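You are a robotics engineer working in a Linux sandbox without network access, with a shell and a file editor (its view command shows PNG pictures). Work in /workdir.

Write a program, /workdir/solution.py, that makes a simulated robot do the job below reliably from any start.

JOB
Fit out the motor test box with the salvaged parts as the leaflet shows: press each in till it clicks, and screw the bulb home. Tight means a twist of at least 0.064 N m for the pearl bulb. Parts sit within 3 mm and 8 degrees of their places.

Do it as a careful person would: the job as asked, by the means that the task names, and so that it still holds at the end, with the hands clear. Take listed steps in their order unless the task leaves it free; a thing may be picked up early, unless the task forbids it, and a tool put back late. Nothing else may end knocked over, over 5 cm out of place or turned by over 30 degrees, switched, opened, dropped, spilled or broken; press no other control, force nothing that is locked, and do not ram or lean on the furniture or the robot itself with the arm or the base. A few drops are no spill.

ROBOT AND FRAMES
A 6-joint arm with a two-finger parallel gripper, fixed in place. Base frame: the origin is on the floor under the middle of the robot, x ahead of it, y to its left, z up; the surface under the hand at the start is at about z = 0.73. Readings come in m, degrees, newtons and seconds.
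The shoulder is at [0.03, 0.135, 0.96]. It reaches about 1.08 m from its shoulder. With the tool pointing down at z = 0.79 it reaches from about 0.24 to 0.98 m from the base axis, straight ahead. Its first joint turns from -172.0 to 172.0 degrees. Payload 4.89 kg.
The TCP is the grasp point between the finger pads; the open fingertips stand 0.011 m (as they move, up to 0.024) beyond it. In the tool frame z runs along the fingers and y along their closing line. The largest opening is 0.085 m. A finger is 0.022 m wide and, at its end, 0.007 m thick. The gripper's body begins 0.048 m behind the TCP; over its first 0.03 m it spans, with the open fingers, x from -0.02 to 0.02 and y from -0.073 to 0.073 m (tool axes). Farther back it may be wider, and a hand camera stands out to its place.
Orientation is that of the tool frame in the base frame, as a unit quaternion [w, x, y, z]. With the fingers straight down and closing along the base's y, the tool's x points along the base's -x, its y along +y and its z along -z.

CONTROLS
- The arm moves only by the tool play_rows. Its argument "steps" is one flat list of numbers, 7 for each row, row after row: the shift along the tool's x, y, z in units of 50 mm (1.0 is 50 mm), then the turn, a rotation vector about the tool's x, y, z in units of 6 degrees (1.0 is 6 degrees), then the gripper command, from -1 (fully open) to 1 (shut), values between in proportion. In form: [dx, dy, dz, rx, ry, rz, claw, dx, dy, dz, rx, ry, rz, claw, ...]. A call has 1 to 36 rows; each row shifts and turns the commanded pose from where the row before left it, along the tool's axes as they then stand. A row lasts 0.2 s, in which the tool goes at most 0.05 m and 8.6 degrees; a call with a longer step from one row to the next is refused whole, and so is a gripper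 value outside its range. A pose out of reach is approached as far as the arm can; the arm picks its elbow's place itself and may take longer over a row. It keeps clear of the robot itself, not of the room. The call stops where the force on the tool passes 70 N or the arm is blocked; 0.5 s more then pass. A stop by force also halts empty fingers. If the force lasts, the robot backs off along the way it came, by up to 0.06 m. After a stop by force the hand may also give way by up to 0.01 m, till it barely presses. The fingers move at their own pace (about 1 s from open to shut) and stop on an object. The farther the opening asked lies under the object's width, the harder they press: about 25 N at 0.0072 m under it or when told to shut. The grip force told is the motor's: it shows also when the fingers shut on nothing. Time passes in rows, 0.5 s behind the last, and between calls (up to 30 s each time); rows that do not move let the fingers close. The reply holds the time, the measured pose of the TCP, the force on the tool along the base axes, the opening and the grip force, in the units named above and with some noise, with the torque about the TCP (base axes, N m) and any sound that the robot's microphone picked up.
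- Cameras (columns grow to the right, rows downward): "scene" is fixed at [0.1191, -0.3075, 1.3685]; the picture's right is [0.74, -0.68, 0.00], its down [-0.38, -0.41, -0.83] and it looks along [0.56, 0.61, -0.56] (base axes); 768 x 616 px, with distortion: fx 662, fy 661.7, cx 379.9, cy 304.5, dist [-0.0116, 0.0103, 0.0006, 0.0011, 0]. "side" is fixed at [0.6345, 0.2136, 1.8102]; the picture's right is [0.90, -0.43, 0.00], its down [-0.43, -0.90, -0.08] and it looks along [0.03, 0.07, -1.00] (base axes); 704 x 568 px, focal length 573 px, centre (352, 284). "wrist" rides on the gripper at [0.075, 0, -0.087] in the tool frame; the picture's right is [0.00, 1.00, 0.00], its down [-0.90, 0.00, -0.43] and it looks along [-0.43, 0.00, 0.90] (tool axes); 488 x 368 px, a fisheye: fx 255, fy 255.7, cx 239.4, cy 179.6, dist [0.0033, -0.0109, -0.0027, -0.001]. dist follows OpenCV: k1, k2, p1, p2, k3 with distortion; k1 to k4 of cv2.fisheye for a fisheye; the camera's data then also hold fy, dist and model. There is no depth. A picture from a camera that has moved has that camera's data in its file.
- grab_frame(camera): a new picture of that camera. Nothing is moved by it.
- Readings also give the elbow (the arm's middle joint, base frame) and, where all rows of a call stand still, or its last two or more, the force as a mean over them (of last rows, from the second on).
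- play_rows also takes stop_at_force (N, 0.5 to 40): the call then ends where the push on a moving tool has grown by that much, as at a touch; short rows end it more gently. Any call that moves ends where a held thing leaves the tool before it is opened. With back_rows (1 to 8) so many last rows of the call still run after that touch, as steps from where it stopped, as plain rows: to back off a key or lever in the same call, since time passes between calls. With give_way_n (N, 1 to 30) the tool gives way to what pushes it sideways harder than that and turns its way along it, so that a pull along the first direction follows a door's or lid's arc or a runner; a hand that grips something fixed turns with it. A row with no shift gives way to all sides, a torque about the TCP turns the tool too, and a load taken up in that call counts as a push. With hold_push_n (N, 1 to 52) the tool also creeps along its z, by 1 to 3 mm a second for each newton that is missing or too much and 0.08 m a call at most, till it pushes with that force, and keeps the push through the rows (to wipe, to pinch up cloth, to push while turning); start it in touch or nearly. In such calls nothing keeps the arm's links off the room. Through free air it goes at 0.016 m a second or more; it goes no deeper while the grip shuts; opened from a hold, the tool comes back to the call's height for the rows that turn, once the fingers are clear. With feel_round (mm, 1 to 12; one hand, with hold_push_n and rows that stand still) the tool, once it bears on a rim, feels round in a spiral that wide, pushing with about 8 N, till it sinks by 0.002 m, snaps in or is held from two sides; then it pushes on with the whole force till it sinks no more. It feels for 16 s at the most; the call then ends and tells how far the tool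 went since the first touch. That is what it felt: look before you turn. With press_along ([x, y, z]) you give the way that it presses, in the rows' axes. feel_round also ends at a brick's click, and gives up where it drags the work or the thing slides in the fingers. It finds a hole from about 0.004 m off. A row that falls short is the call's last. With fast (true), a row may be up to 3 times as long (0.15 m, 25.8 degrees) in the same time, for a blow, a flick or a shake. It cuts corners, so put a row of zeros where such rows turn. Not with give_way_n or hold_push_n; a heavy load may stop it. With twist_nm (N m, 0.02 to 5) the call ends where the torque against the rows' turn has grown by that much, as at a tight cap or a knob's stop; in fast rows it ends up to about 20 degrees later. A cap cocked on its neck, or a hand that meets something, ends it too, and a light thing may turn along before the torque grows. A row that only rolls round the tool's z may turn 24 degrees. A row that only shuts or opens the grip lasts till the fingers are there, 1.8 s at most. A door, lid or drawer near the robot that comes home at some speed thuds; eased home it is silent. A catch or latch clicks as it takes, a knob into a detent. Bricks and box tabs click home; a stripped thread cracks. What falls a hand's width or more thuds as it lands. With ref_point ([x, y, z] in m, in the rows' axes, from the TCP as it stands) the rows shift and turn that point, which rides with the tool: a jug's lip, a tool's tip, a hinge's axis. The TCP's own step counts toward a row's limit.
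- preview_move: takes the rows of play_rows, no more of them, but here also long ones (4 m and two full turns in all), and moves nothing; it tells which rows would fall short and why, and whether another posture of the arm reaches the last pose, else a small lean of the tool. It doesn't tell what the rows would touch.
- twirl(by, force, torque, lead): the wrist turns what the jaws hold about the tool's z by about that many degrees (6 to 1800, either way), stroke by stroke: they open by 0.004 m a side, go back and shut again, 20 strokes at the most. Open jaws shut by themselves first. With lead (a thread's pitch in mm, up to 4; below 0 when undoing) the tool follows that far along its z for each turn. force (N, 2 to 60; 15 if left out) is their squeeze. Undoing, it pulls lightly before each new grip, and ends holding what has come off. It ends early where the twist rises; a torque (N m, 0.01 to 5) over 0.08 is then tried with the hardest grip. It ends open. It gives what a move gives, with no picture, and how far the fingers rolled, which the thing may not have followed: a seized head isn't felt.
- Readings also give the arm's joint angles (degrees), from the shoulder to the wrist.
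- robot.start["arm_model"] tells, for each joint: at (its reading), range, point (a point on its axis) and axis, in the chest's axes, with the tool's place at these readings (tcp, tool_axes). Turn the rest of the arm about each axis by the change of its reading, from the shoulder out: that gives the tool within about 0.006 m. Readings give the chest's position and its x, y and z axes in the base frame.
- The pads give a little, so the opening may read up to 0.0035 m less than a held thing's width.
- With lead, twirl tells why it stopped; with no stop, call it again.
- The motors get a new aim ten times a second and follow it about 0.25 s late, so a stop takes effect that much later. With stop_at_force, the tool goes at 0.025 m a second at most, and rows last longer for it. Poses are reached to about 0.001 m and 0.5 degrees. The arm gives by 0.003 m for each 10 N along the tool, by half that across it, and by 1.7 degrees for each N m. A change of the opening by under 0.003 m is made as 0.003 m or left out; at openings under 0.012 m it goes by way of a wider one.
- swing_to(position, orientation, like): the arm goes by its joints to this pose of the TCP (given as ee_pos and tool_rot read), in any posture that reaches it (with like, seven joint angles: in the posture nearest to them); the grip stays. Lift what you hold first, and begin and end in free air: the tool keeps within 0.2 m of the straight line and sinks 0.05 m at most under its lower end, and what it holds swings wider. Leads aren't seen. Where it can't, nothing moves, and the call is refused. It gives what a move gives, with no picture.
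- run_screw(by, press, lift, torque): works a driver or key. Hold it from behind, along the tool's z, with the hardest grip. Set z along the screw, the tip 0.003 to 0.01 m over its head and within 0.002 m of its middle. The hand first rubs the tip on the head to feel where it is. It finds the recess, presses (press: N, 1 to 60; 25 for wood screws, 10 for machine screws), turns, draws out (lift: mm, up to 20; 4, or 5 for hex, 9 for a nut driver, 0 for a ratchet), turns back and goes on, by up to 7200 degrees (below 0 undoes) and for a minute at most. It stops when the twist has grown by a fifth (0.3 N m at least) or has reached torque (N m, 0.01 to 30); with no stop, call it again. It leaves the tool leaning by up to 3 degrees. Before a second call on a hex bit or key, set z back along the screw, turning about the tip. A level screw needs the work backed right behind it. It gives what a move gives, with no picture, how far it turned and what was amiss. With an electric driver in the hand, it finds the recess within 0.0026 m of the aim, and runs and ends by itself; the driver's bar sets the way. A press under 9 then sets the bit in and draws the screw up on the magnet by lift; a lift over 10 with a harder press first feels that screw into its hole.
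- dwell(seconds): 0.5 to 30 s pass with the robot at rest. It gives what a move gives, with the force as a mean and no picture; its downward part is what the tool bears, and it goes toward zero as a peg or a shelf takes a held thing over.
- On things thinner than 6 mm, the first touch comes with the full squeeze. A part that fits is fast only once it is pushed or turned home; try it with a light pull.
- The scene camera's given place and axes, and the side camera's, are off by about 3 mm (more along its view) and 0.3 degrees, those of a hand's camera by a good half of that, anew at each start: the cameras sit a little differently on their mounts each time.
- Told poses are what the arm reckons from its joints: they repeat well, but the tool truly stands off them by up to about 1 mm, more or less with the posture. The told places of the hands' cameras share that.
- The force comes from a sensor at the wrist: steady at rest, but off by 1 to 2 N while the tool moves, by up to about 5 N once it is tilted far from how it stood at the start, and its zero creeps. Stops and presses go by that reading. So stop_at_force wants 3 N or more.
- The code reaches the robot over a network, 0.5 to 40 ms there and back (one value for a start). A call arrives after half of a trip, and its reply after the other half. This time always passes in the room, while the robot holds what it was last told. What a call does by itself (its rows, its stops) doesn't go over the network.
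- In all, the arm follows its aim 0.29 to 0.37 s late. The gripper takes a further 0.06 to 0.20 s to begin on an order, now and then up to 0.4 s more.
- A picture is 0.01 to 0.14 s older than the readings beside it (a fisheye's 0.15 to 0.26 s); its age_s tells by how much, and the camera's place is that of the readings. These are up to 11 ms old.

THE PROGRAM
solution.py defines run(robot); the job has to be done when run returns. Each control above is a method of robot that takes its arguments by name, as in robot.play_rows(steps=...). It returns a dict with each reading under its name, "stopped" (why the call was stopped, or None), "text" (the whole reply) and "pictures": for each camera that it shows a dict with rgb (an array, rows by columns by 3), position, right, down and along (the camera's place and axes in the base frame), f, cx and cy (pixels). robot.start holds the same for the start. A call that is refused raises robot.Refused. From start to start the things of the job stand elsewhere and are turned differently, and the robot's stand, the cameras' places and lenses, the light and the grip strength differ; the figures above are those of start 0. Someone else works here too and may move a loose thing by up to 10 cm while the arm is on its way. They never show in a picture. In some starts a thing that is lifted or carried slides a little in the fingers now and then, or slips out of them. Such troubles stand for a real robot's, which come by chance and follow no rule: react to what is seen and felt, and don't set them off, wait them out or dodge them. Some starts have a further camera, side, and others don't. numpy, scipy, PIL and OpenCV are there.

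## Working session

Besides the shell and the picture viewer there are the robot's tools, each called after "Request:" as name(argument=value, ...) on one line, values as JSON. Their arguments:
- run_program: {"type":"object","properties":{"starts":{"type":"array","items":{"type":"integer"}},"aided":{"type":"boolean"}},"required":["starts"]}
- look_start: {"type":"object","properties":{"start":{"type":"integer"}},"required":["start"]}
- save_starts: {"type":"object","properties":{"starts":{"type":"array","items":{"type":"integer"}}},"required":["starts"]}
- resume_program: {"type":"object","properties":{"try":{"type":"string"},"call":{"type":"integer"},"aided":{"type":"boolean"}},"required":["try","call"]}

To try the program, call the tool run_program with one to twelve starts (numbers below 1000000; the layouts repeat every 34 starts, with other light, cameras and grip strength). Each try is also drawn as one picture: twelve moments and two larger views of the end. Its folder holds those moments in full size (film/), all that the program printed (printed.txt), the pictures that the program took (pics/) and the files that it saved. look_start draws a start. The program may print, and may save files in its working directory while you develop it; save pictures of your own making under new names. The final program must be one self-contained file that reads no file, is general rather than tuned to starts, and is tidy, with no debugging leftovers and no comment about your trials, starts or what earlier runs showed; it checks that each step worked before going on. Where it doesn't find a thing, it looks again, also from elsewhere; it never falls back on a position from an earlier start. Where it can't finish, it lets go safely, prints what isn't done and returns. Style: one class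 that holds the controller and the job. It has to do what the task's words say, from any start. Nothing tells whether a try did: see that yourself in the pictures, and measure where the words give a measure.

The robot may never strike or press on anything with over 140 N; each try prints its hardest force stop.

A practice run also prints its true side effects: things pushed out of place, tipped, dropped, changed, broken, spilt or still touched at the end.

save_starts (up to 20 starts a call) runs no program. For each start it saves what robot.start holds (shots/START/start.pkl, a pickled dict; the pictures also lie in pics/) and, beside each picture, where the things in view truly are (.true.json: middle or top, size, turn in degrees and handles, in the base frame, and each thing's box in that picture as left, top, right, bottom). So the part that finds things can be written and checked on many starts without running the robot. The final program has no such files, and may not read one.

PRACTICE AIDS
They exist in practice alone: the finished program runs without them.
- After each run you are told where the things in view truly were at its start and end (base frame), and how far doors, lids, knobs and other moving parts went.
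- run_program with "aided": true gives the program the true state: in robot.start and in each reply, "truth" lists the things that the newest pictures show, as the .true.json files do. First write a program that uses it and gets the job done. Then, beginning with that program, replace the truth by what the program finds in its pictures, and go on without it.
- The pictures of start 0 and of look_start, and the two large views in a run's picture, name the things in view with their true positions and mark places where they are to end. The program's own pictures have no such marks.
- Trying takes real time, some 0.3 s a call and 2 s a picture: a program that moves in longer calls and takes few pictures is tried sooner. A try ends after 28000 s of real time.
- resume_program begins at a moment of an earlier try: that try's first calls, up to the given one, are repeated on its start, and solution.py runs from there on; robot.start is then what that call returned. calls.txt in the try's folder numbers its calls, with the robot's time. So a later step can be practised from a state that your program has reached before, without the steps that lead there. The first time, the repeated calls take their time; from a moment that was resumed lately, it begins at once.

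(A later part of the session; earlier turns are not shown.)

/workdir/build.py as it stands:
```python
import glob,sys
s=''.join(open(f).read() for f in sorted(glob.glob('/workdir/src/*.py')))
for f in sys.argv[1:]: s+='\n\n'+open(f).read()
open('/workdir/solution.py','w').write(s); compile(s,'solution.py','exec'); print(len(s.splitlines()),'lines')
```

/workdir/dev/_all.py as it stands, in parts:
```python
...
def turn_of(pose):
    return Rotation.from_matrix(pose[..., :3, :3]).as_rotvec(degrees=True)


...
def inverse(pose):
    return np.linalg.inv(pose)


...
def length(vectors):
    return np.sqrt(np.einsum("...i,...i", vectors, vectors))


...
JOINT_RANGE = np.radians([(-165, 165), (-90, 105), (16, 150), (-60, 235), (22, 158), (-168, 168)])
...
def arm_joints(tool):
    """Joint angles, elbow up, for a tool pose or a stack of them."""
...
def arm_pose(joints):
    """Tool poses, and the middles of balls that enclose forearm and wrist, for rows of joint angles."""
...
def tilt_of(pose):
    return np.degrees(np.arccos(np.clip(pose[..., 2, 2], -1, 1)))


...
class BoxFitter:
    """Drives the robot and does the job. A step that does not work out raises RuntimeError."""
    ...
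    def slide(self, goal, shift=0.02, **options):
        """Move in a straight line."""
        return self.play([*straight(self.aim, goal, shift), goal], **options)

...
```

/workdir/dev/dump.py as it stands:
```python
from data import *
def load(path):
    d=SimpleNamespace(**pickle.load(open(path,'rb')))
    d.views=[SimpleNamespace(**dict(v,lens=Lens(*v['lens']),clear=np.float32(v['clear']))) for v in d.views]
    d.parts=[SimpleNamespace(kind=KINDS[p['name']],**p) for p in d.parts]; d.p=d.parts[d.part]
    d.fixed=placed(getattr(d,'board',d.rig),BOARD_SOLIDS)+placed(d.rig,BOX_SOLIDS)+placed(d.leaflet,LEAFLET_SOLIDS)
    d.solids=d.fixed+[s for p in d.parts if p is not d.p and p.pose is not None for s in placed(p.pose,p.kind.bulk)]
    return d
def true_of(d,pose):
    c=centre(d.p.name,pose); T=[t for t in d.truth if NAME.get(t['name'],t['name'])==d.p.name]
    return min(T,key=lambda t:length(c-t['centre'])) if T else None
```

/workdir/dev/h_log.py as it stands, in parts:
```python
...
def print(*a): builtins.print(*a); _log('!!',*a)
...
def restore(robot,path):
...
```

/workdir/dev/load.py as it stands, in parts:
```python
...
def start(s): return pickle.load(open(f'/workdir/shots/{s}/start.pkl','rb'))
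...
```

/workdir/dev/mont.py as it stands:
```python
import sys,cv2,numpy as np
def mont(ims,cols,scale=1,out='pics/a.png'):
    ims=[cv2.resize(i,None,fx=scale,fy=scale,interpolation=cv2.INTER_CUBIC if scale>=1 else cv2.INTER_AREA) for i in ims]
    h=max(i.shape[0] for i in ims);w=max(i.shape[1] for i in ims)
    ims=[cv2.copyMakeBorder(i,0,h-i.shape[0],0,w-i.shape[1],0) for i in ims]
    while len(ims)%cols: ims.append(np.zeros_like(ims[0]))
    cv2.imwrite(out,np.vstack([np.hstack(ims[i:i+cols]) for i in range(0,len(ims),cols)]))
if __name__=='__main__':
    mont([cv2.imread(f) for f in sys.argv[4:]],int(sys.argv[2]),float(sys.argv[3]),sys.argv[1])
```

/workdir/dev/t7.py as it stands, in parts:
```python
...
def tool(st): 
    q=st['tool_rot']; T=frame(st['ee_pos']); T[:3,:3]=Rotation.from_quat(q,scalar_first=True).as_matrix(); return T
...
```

```bash
cd /workdir && python3 build.py; grep -A95 -m1 "== yellow" runs/041_start135/log.txt | cut -c1-175 | grep -v "low view"
```

```text
1922 lines
[306 626 p80] == yellow capacitor
[322 665 p87]   measure 7 views q0.60 lead 1 at [ 136.5 -171.1    0.4] ERR [-0.3 -0.2  0.2] tilt 38/39 yaw 7
[322 665 p87]   pick -> table worth -0.30 width 26 lean 47,8
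[326 678 p88]   lies_there True q0.51 shift 0.2 ERR [-0.3 -0.2  0.2] tilt 38/39 yaw 7
[331 693 p88]       play_rows {'stop_at_force': 4} stopped in row 12: the force on the tool changed by as much as was ask ('opening', 0.026)
[333 696 p88] == yellow capacitor
[343 711 p92]   measure 4 views q0.60 lead 6 at [-200.2 -381.5   13.1] ERR [-0.4 -0.3  0. ] tilt 91/90 yaw -1
[343 711 p92]   pick -> socket worth -0.22 width 26 lean 47,45
[348 728 p93]   lies_there True q0.54 shift 0.3 ERR [-0.4 -0.3  0. ] tilt 91/90 yaw -1
[350 731 p93] !! yellow capacitor: the fingers met something
[351 733 p93] == yellow capacitor
[359 749 p96]   measure 3 views q0.60 lead 11 at [-200.2 -382.1   12. ] ERR [-0.7  0.2  0.2] tilt 89/90 yaw 1
[359 749 p96]   pick -> socket worth 0.08 width 26 lean 44,45
[362 756 p97]   lies_there True q0.48 shift 0.4 ERR [-0.7  0.2  0.2] tilt 89/90 yaw 1
[364 759 p97] !! yellow capacitor: the fingers met something
[365 762 p97] == yellow capacitor
[373 774 p100]   measure 3 views q0.55 lead 8 at [-200.  -381.6   12.5] ERR [-0.6 -0.1  0.1] tilt 90/90 yaw -0
[373 774 p100]   pick -> table worth -0.30 width 26 lean 4,15
[377 790 p101]   lies_there True q0.49 shift 0.3 ERR [-0.6 -0.1  0.1] tilt 90/90 yaw -0
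[382 801 p101]       play_rows {'stop_at_force': 4} stopped in row 12: the force on the tool changed by as much as was ask ('opening', 0.0256)
[384 804 p101] == yellow capacitor
[392 818 p104]   measure 3 views q0.56 lead 14 at [-200.2 -382.7   11.8] ERR [-0.4  1.   0.4] tilt 89/90 yaw 1
[392 818 p104]   pick -> socket worth -0.28 width 26 lean 44,45
[395 829 p105]   lies_there True q0.52 shift 0.2 ERR [-0.4  1.   0.4] tilt 89/90 yaw 1
[397 832 p105] !! yellow capacitor: the fingers met something
[398 835 p105] == yellow capacitor
[406 851 p108]   measure 3 views q0.58 lead 9 at [-200.1 -382.9   11.9] ERR [-0.5  1.1  0.3] tilt 89/90 yaw 1
[406 851 p108]   pick -> socket worth -0.36 width 26 lean 44,45
[409 857 p109]   lies_there True q0.53 shift 0.6 ERR [-0.5  1.1  0.3] tilt 89/90 yaw 1
[411 861 p109] !! yellow capacitor: the fingers met something
[412 863 p109] == yellow capacitor
[422 880 p113]   measure 4 views q0.56 lead 11 at [-200.1 -382.3   12.7] ERR [-0.4  0.7 -0.1] tilt 90/90 yaw 1
[422 880 p113]   pick -> table worth -0.52 width 26 lean 8,8
[426 892 p114]   lies_there True q0.51 shift 0.2 ERR [-0.4  0.7 -0.1] tilt 90/90 yaw 1
[431 903 p114]       play_rows {'stop_at_force': 4} stopped in row 12: the force on the tool changed by as much as was ask ('opening', 0.026)
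[433 906 p114] == yellow capacitor
[441 918 p117]   measure 3 views q0.61 lead 22 at [-213.2 -396.9   13. ] ERR [0.5 0.1 0.2] tilt 91/90 yaw 4
[441 918 p117]   pick -> socket worth -0.13 width 26 lean 46,45
[445 931 p118]   lies_there True q0.48 shift 0.7 ERR [0.5 0.1 0.2] tilt 91/90 yaw 4
[447 934 p118] !! yellow capacitor: the fingers met something
[448 936 p118] == yellow capacitor
[456 948 p121]   measure 3 views q0.57 lead 20 at [-212.8 -397.    12.4] ERR [0.3 0.4 0. ] tilt 90/90 yaw -3
[456 948 p121]   pick -> socket worth -0.22 width 26 lean 45,45
[460 965 p122]   lies_there True q0.56 shift 0.2 ERR [0.3 0.4 0. ] tilt 90/90 yaw -3
[462 968 p122] !! yellow capacitor: the fingers met something
[463 970 p122] == yellow capacitor
[471 986 p125]   measure 3 views q0.59 lead 13 at [-212.9 -397.2   12.2] ERR [0.2 0.4 0.2] tilt 89/90 yaw -4
[471 986 p125]   pick -> table worth -0.18 width 26 lean 9,0
[474 997 p126]   lies_there True q0.57 shift 0.3 ERR [0.2 0.4 0.2] tilt 89/90 yaw -4
[479 1008 p126]       play_rows {'stop_at_force': 4} stopped in row 12: the force on the tool changed by as much as was ask ('opening', 0.0256)
[481 1011 p126] == yellow capacitor
[489 1025 p129]   measure 3 views q0.60 lead 12 at [-205.7 -389.    12.1] ERR [0.  0.1 0.2] tilt 89/90 yaw -0
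[489 1025 p129]   pick -> table worth -0.27 width 56 lean 4,30
[492 1036 p130]   lies_there True q0.61 shift 0.2 ERR [0.  0.1 0.2] tilt 89/90 yaw -0
[497 1048 p130]       play_rows {'stop_at_force': 4} stopped in row 12: the force on the tool changed by as much as was ask ('opening', 0.056)
[499 1051 p130] == yellow capacitor
[507 1064 p133]   measure 3 views q0.62 lead 9 at [-201.  -384.2   12.3] ERR [0.3 0.4 0.4] tilt 90/90 yaw 0
[507 1064 p133]   pick -> table worth -0.27 width 56 lean 0,0
[510 1072 p134]   lies_there True q0.53 shift 0.2 ERR [0.3 0.4 0.4] tilt 90/90 yaw 0
[517 1086 p134] == yellow capacitor
[525 1100 p137]   measure 3 views q0.59 lead 14 at [-200.5 -384.1   12. ] ERR [-0.1  0.4  0.3] tilt 89/90 yaw -1
[525 1100 p137]   pick -> table worth -0.34 width 26 lean 8,0
[529 1116 p138]   lies_there True q0.52 shift 0.4 ERR [-0.1  0.4  0.3] tilt 89/90 yaw -1
[534 1127 p138]       play_rows {'stop_at_force': 4} stopped in row 12: the force on the tool changed by as much as was ask ('opening', 0.0256)
[536 1130 p138] == yellow capacitor
[544 1143 p141]   measure 3 views q0.59 lead 9 at [-196.  -379.6   11.8] ERR [0.3 0.8 0.5] tilt 89/90 yaw -1
[544 1143 p141]   pick -> table worth -0.39 width 56 lean 26,0
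[547 1155 p142]   lies_there True q0.60 shift 0.2 ERR [0.3 0.8 0.5] tilt 89/90 yaw -1
[554 1170 p142] == grey capacitor
[563 1188 p145]   measure 3 views q0.65 lead 100 at [161.8 275.3  17.4] ERR [-0.2 -0.3 -0.4] tilt 91/90 yaw 2
[563 1188 p145]   pick -> table worth 0.02 width 34 lean 22,0
[567 1206 p146]   lies_there True q0.55 shift 0.4 ERR [-0.2 -0.3 -0.4] tilt 91/90 yaw 2
[570 1212 p146] !! grey capacitor: there is no free way
[571 1216 p146]   put_aside
[574 1223 p146]       play_rows {'stop_at_force': 4} stopped in row 12: the force on the tool changed by as much as was ask ('opening', 0.034)
[576 1226 p146] == grey capacitor
[584 1239 p149]   measure 3 views q0.58 lead 41 at [-82.1 440.2  17.3] ERR [ 0.2 -0.3 -0.7] tilt 90/90 yaw 0
[584 1239 p149]   pick -> socket worth 0.37 width 34 lean 53,38
[587 1249 p150]   lies_there True q0.59 shift 0.2 ERR [ 0.2 -0.3 -0.7] tilt 90/90 yaw 0
[592 1261 p151]   in hand q0.41 shift 0.8 ERR [-1.1 -0.4 -0.4] tilt 0/0 yaw 2 
[595 1266 p151]       play_rows {'hold_push_n': 8}  ('mean force', [1.77, 2.06, 4.57]) ('opening', 0.034)
[598 1275 p151]       play_rows {'hold_push_n': 28, 'feel_round': 3} stopped in row 10: it sank and bears again, or is held from two sides; ('heard', 'snap') ('first touch', [
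[601 1278 p152]   lies_there True q0.43 shift 0.4 ERR [ 0.5  0.  -0.4] tilt 0/0 yaw 1
[601 1278 p152] == bulb
[608 1290 p155]   measure 3 views q0.62 lead inf at [ 79.6 215.1  11.9] ERR [-0.1 -0.  -0. ] tilt 0/0 yaw -0
[608 1290 p155]   pick -> socket worth 0.22 width 45 lean 0,0
[611 1300 p156]   lies_there True q0.61 shift 0.5 ERR [-0.1 -0.  -0. ] tilt 0/0 yaw -0
[616 1310 p157]   in hand q0.50 shift 1.2 ERR [ 0.3 -0.  -0.9] tilt 0/0 yaw -0 
[618 1313 p157]       play_rows {'stop_at_force': 4} stopped in row 8: the force on the tool changed by as much as was aske ('opening', 0.0448)
[620 1316 p157] == bulb
[627 1327 p160]   measure 3 views q0.51 lead 34 at [ 61.7 104.8  61.9] ERR [-0.3  0.2 -1. ] tilt 0/0 yaw 0
```

```bash
cd /workdir && export OMP_NUM_THREADS=1 OPENBLAS_NUM_THREADS=1 && cat > /tmp/t.py <<'EOF'
import sys; sys.path.insert(0,'/workdir/dev')
from dump import *
np.set_printoptions(precision=1)
for n in('lies_348','adv_351','lies_362','adv_365','lies_445','adv_448','lies_567','adv_576'):
    d=load('runs/041_start135/%s.pkl'%n); print(n,np.degrees(arm_joints(d.tool)),d.tool[:3,3]*1000,d.tool[:3,2]*100)
for j in start(0)['arm_model']['joints'] if 'joints' in start(0)['arm_model'] else [start(0)['arm_model']]: print(j)
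EOF
python3 /tmp/t.py; cat dev/h_exp.py; cat > /tmp/h.py <<'EOF'
def run(robot):
    f,p=restore(robot,'/workdir/runs/041_start135/lies_348.pkl')
    g=p.tried[-2]
    for i in range(2):
        f.slide(g,stop_at_force=6); print(_R.last['text'][:900]); print((inverse(g)@f.tool)[:3,3]*1000,turn_of(inverse(g)@f.tool),np.degrees(arm_joints(g)))
EOF
python3 build.py dev/h_log.py /tmp/h.py
```

```text
lies_348 [-81.7  37.4 147.6 221.1  58.4 157.3] [ 379.7 -384.1  799.4] [ 59.1 -42.1 -68.9]
adv_351 [-80.7  36.6 147.8 221.   59.  158.2] [ 384.2 -379.5  803.4] [ 59.1 -42.1 -68.9]
lies_362 [-73.1  37.5 146.8 225.7  72.7 -22.4] [ 390.  -377.2  799. ] [ 46.8 -51.7 -71.7]
adv_365 [-73.5  36.9 147.  225.1  72.5 -22.6] [ 388.  -378.7  801.6] [ 46.7 -51.8 -71.6]
lies_445 [-77.1  38.5 146.4 226.5  68.7 -24.8] [ 377.9 -394.7  799.7] [ 49.2 -52.2 -69.7]
adv_448 [-77.4  36.5 146.7 224.6  68.4 -25.1] [ 376.8 -395.4  807.5] [ 49.3 -52.  -69.8]
lies_567 [  11.3   66.5   34.4   83.1  102.6 -126.1] [826.6 235.5 800.3] [-24.9 -27.2 -92.9]
adv_576 [ 24.9  30.4 105.1 135.9  90.  -65.5] [540.  370.3 805.2] [   0.6    0.3 -100. ]
{'at': [12.7, 7.08, 0.0, 98.85, 105.98, 90.0, 12.7], 'range': [[-170.0, 170.0], [-95.0, 112.0], [0.0, 0.0], [2.0, 164.0], [-66.0, 273.0], [-170.0, 170.0], [-175.0, 175.0]], 'point': [[0.06, 0.0, 0.0], [0.0297, 0.1346, 0.0], [0.0297, 0.1346, 0.0], [0.1095, 0.0183, 0.4218], [0.4773, 0.1012, 0.3142], [0.4493, 0.2251, 0.3142], [0.547, 0.2471, 0.2143]], 'axis': [[0.0, 0.0, 1.0], [-0.2199, 0.9755, 0.0], [0.0, 0.0, 0.0], [-0.2199, 0.9755, 0.0], [0.2199, -0.9755, 0.0], [-0.9755, -0.2199, -0.0008], [0.0008, 0.0002, -1.0]], 'slides': [False, False, False, False, False, False, False], 'tcp': [0.5471, 0.2471, 0.0722], 'tool_axes': [[-1.0, -0.0001, -0.0008], [-0.0001, 1.0, 0.0002], [0.0008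, 0.0002, -1.0]]}
import os
def run(robot):
    f,p=restore(robot,open('/workdir/dev/exp.txt').read().strip())
    f.fit(p)
    builtins.print(p.done)
2009 lines
```

Request:
resume_program(try="041_start135", call=348)

```text
start 135: the program ran to its end; ended at 732 s after 3 calls; force stops 0; side effects: none; picture: runs/042_start135/film.png
truly, at the start (base frame, m): porcelain fuse middle [0.558, -0.229, 0.752], turned -68.0 degrees; porcelain fuse middle [0.488, 0.192, 0.755], turned 4.0 degrees; porcelain fuse middle [0.804, -0.337, 0.752], turned -94.0 degrees; black relay middle [0.61, 0.185, 0.764], turned -90.0 degrees; blue relay middle [0.653, -0.306, 0.761], turned -141.0 degrees; grey capacitor middle [0.808, 0.223, 0.747], turned 50.0 degrees; yellow capacitor middle [0.774, -0.2, 0.753], turned 91.0 degrees; green pilot light middle [0.488, 0.115, 0.765], turned 176.0 degrees; red jumper link middle [0.575, 0.241, 0.76], turned -135.0 degrees; red jumper link middle [0.473, -0.028, 0.76], turned 100.0 degrees; pearl bulb middle [0.7, 0.185, 0.778], turned -90.0 degrees; motor test box middle [0.62, -0.03, 0.773], turned -90.0 degrees; fittings board middle [0.61, -0.03, 0.745], turned -90.0 degrees; leaflet middle [0.88, -0.03, 0.863], turned -90.0 degrees
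truly, at the end (base frame, m): porcelain fuse middle [0.615, 0.036, 0.799], turned 90.0 degrees; porcelain fuse middle [0.616, -0.02, 0.799], turned -90.0 degrees; porcelain fuse middle [0.616, 0.092, 0.799], turned 90.0 degrees; black relay middle [0.616, -0.085, 0.799], turned -90.0 degrees; blue relay middle [0.616, -0.152, 0.798], turned -90.0 degrees; grey capacitor middle [0.808, 0.223, 0.747], turned 50.0 degrees; yellow capacitor middle [0.4, -0.392, 0.743], turned -135.0 degrees; green pilot light middle [0.683, -0.152, 0.802], turned 90.0 degrees; red jumper link middle [0.553, 0.064, 0.797], turned 90.0 degrees; red jumper link middle [0.553, -0.118, 0.797], turned 90.0 degrees; pearl bulb middle [0.7, 0.185, 0.778], turned -90.0 degrees; fittings board middle [0.61, -0.03, 0.745], turned -90.0 degrees; motor test box middle [0.621, -0.03, 0.773], turned -90.0 degrees
time: 730.9
ee_pos: [0.3841, -0.3802, 0.7645]
tool_rot: [0.077, 0.838, -0.377, 0.387]
ft_force: [-0.1, 0.7, -0.1]
ft_torque: [-0.08, -0.02, -0.03]
opening: 0.0464
grip_force: 0.1
joint angles: [-80.7, 46.2, 0.0, 146.1, 228.9, 59.0, 158.3]
elbow: [0.1163, -0.302, 1.2539]
out of reach, approached as far as the arm can: row 3 (row 3: the arm would meet the robot's body; short by 0.004 m and 0.0 degrees)
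joints allow a turn about the tool's z of: [10.0, -330.0]
chest position: [0.0, -0.0001, 0.9602]
chest axes: [[1.0, 0.0, 0.0], [0.0, 1.0, 0.0], [0.0, 0.0, 1.0]]
[ 3.7 -0.3 -3. ] [ 0.2 -0.2 -0.2] [-80.7  47.5 145.9 230.4  59.1 158.6]
time: 731.8
ee_pos: [0.3841, -0.3802, 0.7644]
tool_rot: [0.077, 0.838, -0.377, 0.387]
ft_force: [-0.1, 0.5, -0.1]
ft_torque: [-0.05, -0.01, -0.01]
opening: 0.0464
grip_force: 0.0
joint angles: [-80.7, 46.2, 0.0, 146.1, 228.9, 59.0, 158.3]
elbow: [0.1163, -0.302, 1.2539]
out of reach, approached as far as the arm can: row 1 (row 1: the arm would meet the robot's body; short by 0.005 m and 0.0 degrees)
joints allow a turn about the tool's z of: [10.0, -330.0]
chest position: [0.0, -0.0001, 0.9602]
chest axes: [[1.0, 0.0, 0.0], [0.0, 1.0, 0.0], [0.0, 0.0, 1.0]]
[ 3.6 -0.2 -2.9] [ 0.2 -0.2 -0.2] [-80.7  47.5 145.9 230.4  59.1 158.6]
```

```bash
cd /workdir; cat > /tmp/h.py <<'EOF'
import pickle
def run(robot):
    f=BoxFitter(robot); rng=np.random.default_rng(int(robot.start['pictures']['wrist']['rgb'].sum())); out=[]
    J=rng.uniform(JOINT_RANGE[:,0],JOINT_RANGE[:,1],(600000,6)); T,B=arm_pose(J)
    lean=180-tilt_of(T); p=T[:,:3,3]
    ok=(lean<70)&(p[:,2]>.735)&(p[:,2]<.98)&(p[:,0]>0)&(length(p[:,:2])>.2)&(length(B[:,6:,:2]).min(1)<.33)&(np.abs(J[:,0])<2)
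    for j,t in list(zip(J[ok],T[ok]))[:700]:
        s=inverse(f.aim)@t
        try: r=robot.preview_move(steps=[*(s[:3,3]/.05).tolist(),*(turn_of(s)/6).tolist(),-1])['text']
        except robot.Refused as e: r='REFUSED '+str(e)
        out.append((j,t,r))
    pickle.dump(out,open('prev.pkl','wb')); print(ok.sum())
EOF
python3 build.py /tmp/h.py
```

```text
1936 lines
```

Request:
run_program(starts=[135,25], aided=true)

```text
start 135: the program ran to its end; ended at 12 s after 700 calls; force stops 0; side effects: none; picture: runs/043_start135/film.png
truly, at the start (base frame, m): porcelain fuse middle [0.558, -0.229, 0.752], turned -68.0 degrees; porcelain fuse middle [0.488, 0.192, 0.755], turned 4.0 degrees; porcelain fuse middle [0.804, -0.337, 0.752], turned -94.0 degrees; black relay middle [0.61, 0.185, 0.764], turned -90.0 degrees; blue relay middle [0.653, -0.306, 0.761], turned -141.0 degrees; grey capacitor middle [0.808, 0.223, 0.747], turned 50.0 degrees; yellow capacitor middle [0.774, -0.2, 0.753], turned 91.0 degrees; green pilot light middle [0.488, 0.115, 0.765], turned 176.0 degrees; red jumper link middle [0.575, 0.241, 0.76], turned -135.0 degrees; red jumper link middle [0.473, -0.028, 0.76], turned 100.0 degrees; pearl bulb middle [0.7, 0.185, 0.778], turned -90.0 degrees; motor test box middle [0.62, -0.03, 0.773], turned -90.0 degrees; fittings board middle [0.61, -0.03, 0.745], turned -90.0 degrees; leaflet middle [0.88, -0.03, 0.863], turned -90.0 degrees
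truly, at the end (base frame, m): porcelain fuse middle [0.558, -0.229, 0.752], turned -68.0 degrees; porcelain fuse middle [0.488, 0.192, 0.755], turned 4.0 degrees; porcelain fuse middle [0.804, -0.337, 0.752], turned -94.0 degrees; black relay middle [0.61, 0.185, 0.764], turned -90.0 degrees; blue relay middle [0.653, -0.306, 0.761], turned -141.0 degrees; grey capacitor middle [0.808, 0.223, 0.747], turned 50.0 degrees; yellow capacitor middle [0.774, -0.2, 0.753], turned 91.0 degrees; green pilot light middle [0.488, 0.115, 0.765], turned 176.0 degrees; red jumper link middle [0.575, 0.241, 0.76], turned -135.0 degrees; red jumper link middle [0.473, -0.028, 0.76], turned 100.0 degrees; pearl bulb middle [0.7, 0.185, 0.778], turned -90.0 degrees; motor test box middle [0.62, -0.03, 0.773], turned -90.0 degrees; fittings board middle [0.61, -0.03, 0.745], turned -90.0 degrees; leaflet middle [0.88, -0.03, 0.863], turned -90.0 degrees
4615

start 25: the program ran to its end; ended at 8 s after 700 calls; force stops 0; side effects: none; picture: runs/043_start25/film.png
truly, at the start (base frame, m): porcelain fuse middle [0.677, 0.473, 0.743], turned -111.0 degrees; porcelain fuse middle [0.116, 0.532, 0.74], turned -116.0 degrees; porcelain fuse middle [0.722, 0.296, 0.752], turned -143.0 degrees; black relay middle [0.544, 0.616, 0.754], turned 47.0 degrees; blue relay middle [0.627, 0.271, 0.761], turned -154.0 degrees; grey capacitor middle [0.33, 0.824, 0.764], turned 73.0 degrees; yellow capacitor middle [0.599, 0.38, 0.755], turned -44.0 degrees; green pilot light middle [0.26, 0.505, 0.765], turned 160.0 degrees; red jumper link middle [0.267, 0.616, 0.76], turned -39.0 degrees; red jumper link middle [0.552, 0.235, 0.76], turned 46.0 degrees; pearl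 bulb middle [0.394, 0.713, 0.778], turned -81.0 degrees; motor test box middle [0.46, 0.488, 0.773], turned -45.0 degrees
truly, at the end (base frame, m): porcelain fuse middle [0.677, 0.473, 0.743], turned -111.0 degrees; porcelain fuse middle [0.116, 0.532, 0.74], turned -116.0 degrees; porcelain fuse middle [0.722, 0.296, 0.752], turned -143.0 degrees; black relay middle [0.544, 0.616, 0.754], turned 47.0 degrees; blue relay middle [0.627, 0.271, 0.761], turned -154.0 degrees; grey capacitor middle [0.33, 0.824, 0.764], turned 73.0 degrees; yellow capacitor middle [0.599, 0.38, 0.755], turned -44.0 degrees; green pilot light middle [0.26, 0.505, 0.765], turned 160.0 degrees; red jumper link middle [0.267, 0.616, 0.76], turned -39.0 degrees; red jumper link middle [0.552, 0.235, 0.76], turned 46.0 degrees; pearl bulb middle [0.394, 0.713, 0.778], turned -81.0 degrees; motor test box middle [0.46, 0.488, 0.773], turned -45.0 degrees
4462
```

```bash
cd /workdir && python3 build.py && python3 - <<'EOF'
import pickle,glob,re,collections
D=sum([pickle.load(open(f,'rb')) for f in glob.glob('runs/043*/prev.pkl')],[])
C=collections.Counter(re.sub(r'-?[\d.]+','#',d[2])[:330] for d in D)
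for k,v in C.most_common(12): print(v,repr(k))
EOF
```

```text
1922 lines
786 'every row is in reach'
327 "would fall short: row # (row #: the arm would meet the robot's body; short by # m and # degrees; another posture of the arm reaches the last pose)"
163 "would fall short: row # (row #: the arm would meet the robot's body; short by # m and # degrees; no clear posture reaches the last pose from here; it does with the tool turned by [#, #, #] degrees about the base axes)"
90 'would fall short: row # (row #: joint # at its end (# is at the shoulder); short by # m and # degrees; another posture of the arm reaches the last pose)'
22 "would fall short: row # (row #: the arm would meet the robot's body; short by # m and # degrees; no clear posture reaches the last pose from here)"
12 'would fall short: row # (row #: joint # at its end (# is at the shoulder); short by # m and # degrees; no clear posture reaches the last pose from here; it does with the tool turned by [#, #, #] degrees about the base axes)'
```

```bash
cd /workdir && export OMP_NUM_THREADS=1 OPENBLAS_NUM_THREADS=1 && cat > dev/t52.py <<'EOF'
from load import *
import re
D=sum([pickle.load(open(f,'rb')) for f in glob.glob('runs/043*/prev.pkl')],[])
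D=[d for d in D if 'at its end' not in d[2]]
J=np.array([d[0] for d in D]); T,B=arm_pose(J); ok=np.array(['in reach' in d[2] for d in D]); short=np.array([float((re.findall(r'short by ([\d.]+)',d[2])+[0])[0]) for d in D])
im=np.full((520,1300,3),255,np.uint8)
for b,t,o,s in zip(B,T,ok,short):
    pts=np.vstack([b[[0,1]],b[6:]]); p=pts[length(pts[:,:2]).argmin()]; col=(0,160,0) if o else (0,0,255) if s<.02 else (255,0,200)
    cv2.circle(im,(int(400-p[1]*1100),int(400-p[0]*1100)),2,col,-1); cv2.circle(im,(int(850+length(p[:2])*1100),int(500-(p[2]-.7)*800)),2,col,-1)
for r in(.1,.2,.3): cv2.circle(im,(400,400),int(r*1100),(128,)*3); cv2.line(im,(int(850+r*1100),0),(int(850+r*1100),520),(128,)*3)
for z in(.8,.9,1,1.1,1.2): cv2.line(im,(850,int(500-(z-.7)*800)),(1300,int(500-(z-.7)*800)),(128,)*3)
cv2.imwrite('/tmp/a.png',im)
EOF
python3 dev/t52.py
```

```text
(no output)
```

View /tmp/a.png

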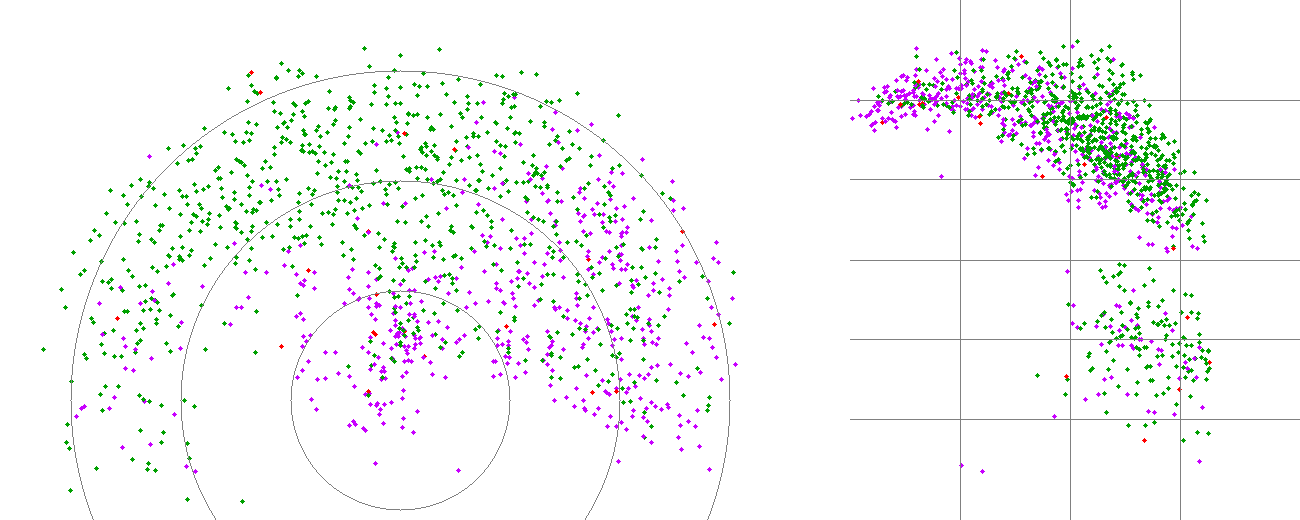

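```bash
cd /workdir && cat > /tmp/h.py <<'EOF'
import pickle
def run(robot):
    f=BoxFitter(robot); rng=np.random.default_rng(1); out=[]
    J=rng.uniform(JOINT_RANGE[:,0],JOINT_RANGE[:,1],(600000,6)); T,B=arm_pose(J)
    lean=180-tilt_of(T); p=T[:,:3,3]
    ok=(lean<70)&(p[:,2]>.735)&(p[:,2]<.98)&(p[:,0]>0)&(length(p[:,:2])>.2)&(np.abs(J[:,0])<2)&((length(B[:,6:,:2]).min(1)<.3)|(rng.random(len(J))<.1))
    j0=arm_joints(f.aim)
    for j in J[ok][:2200]:
        js=j0+np.linspace(0,1,31)[:,None]**.7*(j-j0); t=arm_pose(js)[0]; t[0]=f.aim
        s=inverse(t[:-1])@t[1:]
        try: r=robot.preview_move(steps=np.column_stack([s[:,:3,3]/.05,turn_of(s)/6,-np.ones(30)]).ravel().tolist())['text']
        except robot.Refused as e: r='REFUSED '+str(e)
        out.append((js,r))
    pickle.dump(out,open('prev.pkl','wb')); print(ok.sum())
EOF
python3 build.py /tmp/h.py
```

```text
1938 lines
```

Request:
run_program(starts=[135], aided=true)

```text
start 135: the program ran to its end; ended at 35 s after 2200 calls; force stops 0; side effects: none; picture: runs/044_start135/film.png
truly, at the start (base frame, m): porcelain fuse middle [0.558, -0.229, 0.752], turned -68.0 degrees; porcelain fuse middle [0.488, 0.192, 0.755], turned 4.0 degrees; porcelain fuse middle [0.804, -0.337, 0.752], turned -94.0 degrees; black relay middle [0.61, 0.185, 0.764], turned -90.0 degrees; blue relay middle [0.653, -0.306, 0.761], turned -141.0 degrees; grey capacitor middle [0.808, 0.223, 0.747], turned 50.0 degrees; yellow capacitor middle [0.774, -0.2, 0.753], turned 91.0 degrees; green pilot light middle [0.488, 0.115, 0.765], turned 176.0 degrees; red jumper link middle [0.575, 0.241, 0.76], turned -135.0 degrees; red jumper link middle [0.473, -0.028, 0.76], turned 100.0 degrees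; pearl bulb middle [0.7, 0.185, 0.778], turned -90.0 degrees; motor test box middle [0.62, -0.03, 0.773], turned -90.0 degrees; fittings board middle [0.61, -0.03, 0.745], turned -90.0 degrees; leaflet middle [0.88, -0.03, 0.863], turned -90.0 degrees
truly, at the end (base frame, m): porcelain fuse middle [0.558, -0.229, 0.752], turned -68.0 degrees; porcelain fuse middle [0.488, 0.192, 0.755], turned 4.0 degrees; porcelain fuse middle [0.804, -0.337, 0.752], turned -94.0 degrees; black relay middle [0.61, 0.185, 0.764], turned -90.0 degrees; blue relay middle [0.653, -0.306, 0.761], turned -141.0 degrees; grey capacitor middle [0.808, 0.223, 0.747], turned 50.0 degrees; yellow capacitor middle [0.774, -0.2, 0.753], turned 91.0 degrees; green pilot light middle [0.488, 0.115, 0.765], turned 176.0 degrees; red jumper link middle [0.575, 0.241, 0.76], turned -135.0 degrees; red jumper link middle [0.473, -0.028, 0.76], turned 100.0 degrees; pearl bulb middle [0.7, 0.185, 0.778], turned -90.0 degrees; motor test box middle [0.62, -0.03, 0.773], turned -90.0 degrees; fittings board middle [0.61, -0.03, 0.745], turned -90.0 degrees; leaflet middle [0.88, -0.03, 0.863], turned -90.0 degrees
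5012
```

```bash
cd /workdir && python3 build.py && export OMP_NUM_THREADS=1 OPENBLAS_NUM_THREADS=1 && cat > dev/t52.py <<'EOF'
from load import *
import re,collections
D=pickle.load(open('runs/044_start135/prev.pkl','rb'))
good,bad=[],[]
for js,r in D:
    if 'in reach' in r: good+=list(js[10:]); continue
    m=re.search(r'\(row (\d+): ([^;]*);',r); n=int(m[1])
    if 'body' in m[2]: good+=list(js[10:n]); bad.append(js[n])
good,bad=np.array(good),np.array(bad)
if __name__=='__main__':
    print(collections.Counter((re.findall(r'\(row \d+: ([^;]*);',r)+[r[:40]])[0] for _,r in D)); print([r for _,r in D if 'body' in r][:1])
    im=np.full((520,1300,3),255,np.uint8)
    for J,col,rad in((good,(0,170,0),1),(bad,(0,0,255),2)):
        for b,j in zip(arm_pose(J)[1],np.degrees(J)):
            pts=b[6:]; p=pts[length(pts-(0,0,.85)).argmin()]
            cv2.circle(im,(int(250-p[1]*700),int(350-p[0]*700)),rad,col,-1) if length(p[:2])<.35 else 0
            cv2.circle(im,(int(520+length(p[:2])*700),int(500-(p[2]-.7)*700)),rad,col,-1) if length(p[:2])<.4 else 0
            cv2.circle(im,(int(830+j[2]*3),int(420-j[3]*1.6)),rad,col,-1)
    for r in(.1,.2,.3): cv2.circle(im,(250,350),int(r*700),(128,)*3); cv2.line(im,(int(520+r*700),0),(int(520+r*700),520),(128,)*3)
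    for z in(.8,.9,1,1.1,1.2): cv2.line(im,(520,int(500-(z-.7)*700)),(800,int(500-(z-.7)*700)),(128,)*3)
    cv2.imwrite('/tmp/a.png',im)
EOF
python3 dev/t52.py
```

```text
1922 lines
Counter({'every row is in reach': 1926, "the arm would meet the robot's body": 274})
["would fall short: row 21, 22, 23, 24, 25, 26, 27, 28, 29, 30 (row 21: the arm would meet the robot's body; short by 0.009 m and 5.0 degrees; no clear posture reaches the last pose from here; it does with the tool turned by [-27.0, 13.0, -2.0] degrees about the base axes)"]
```

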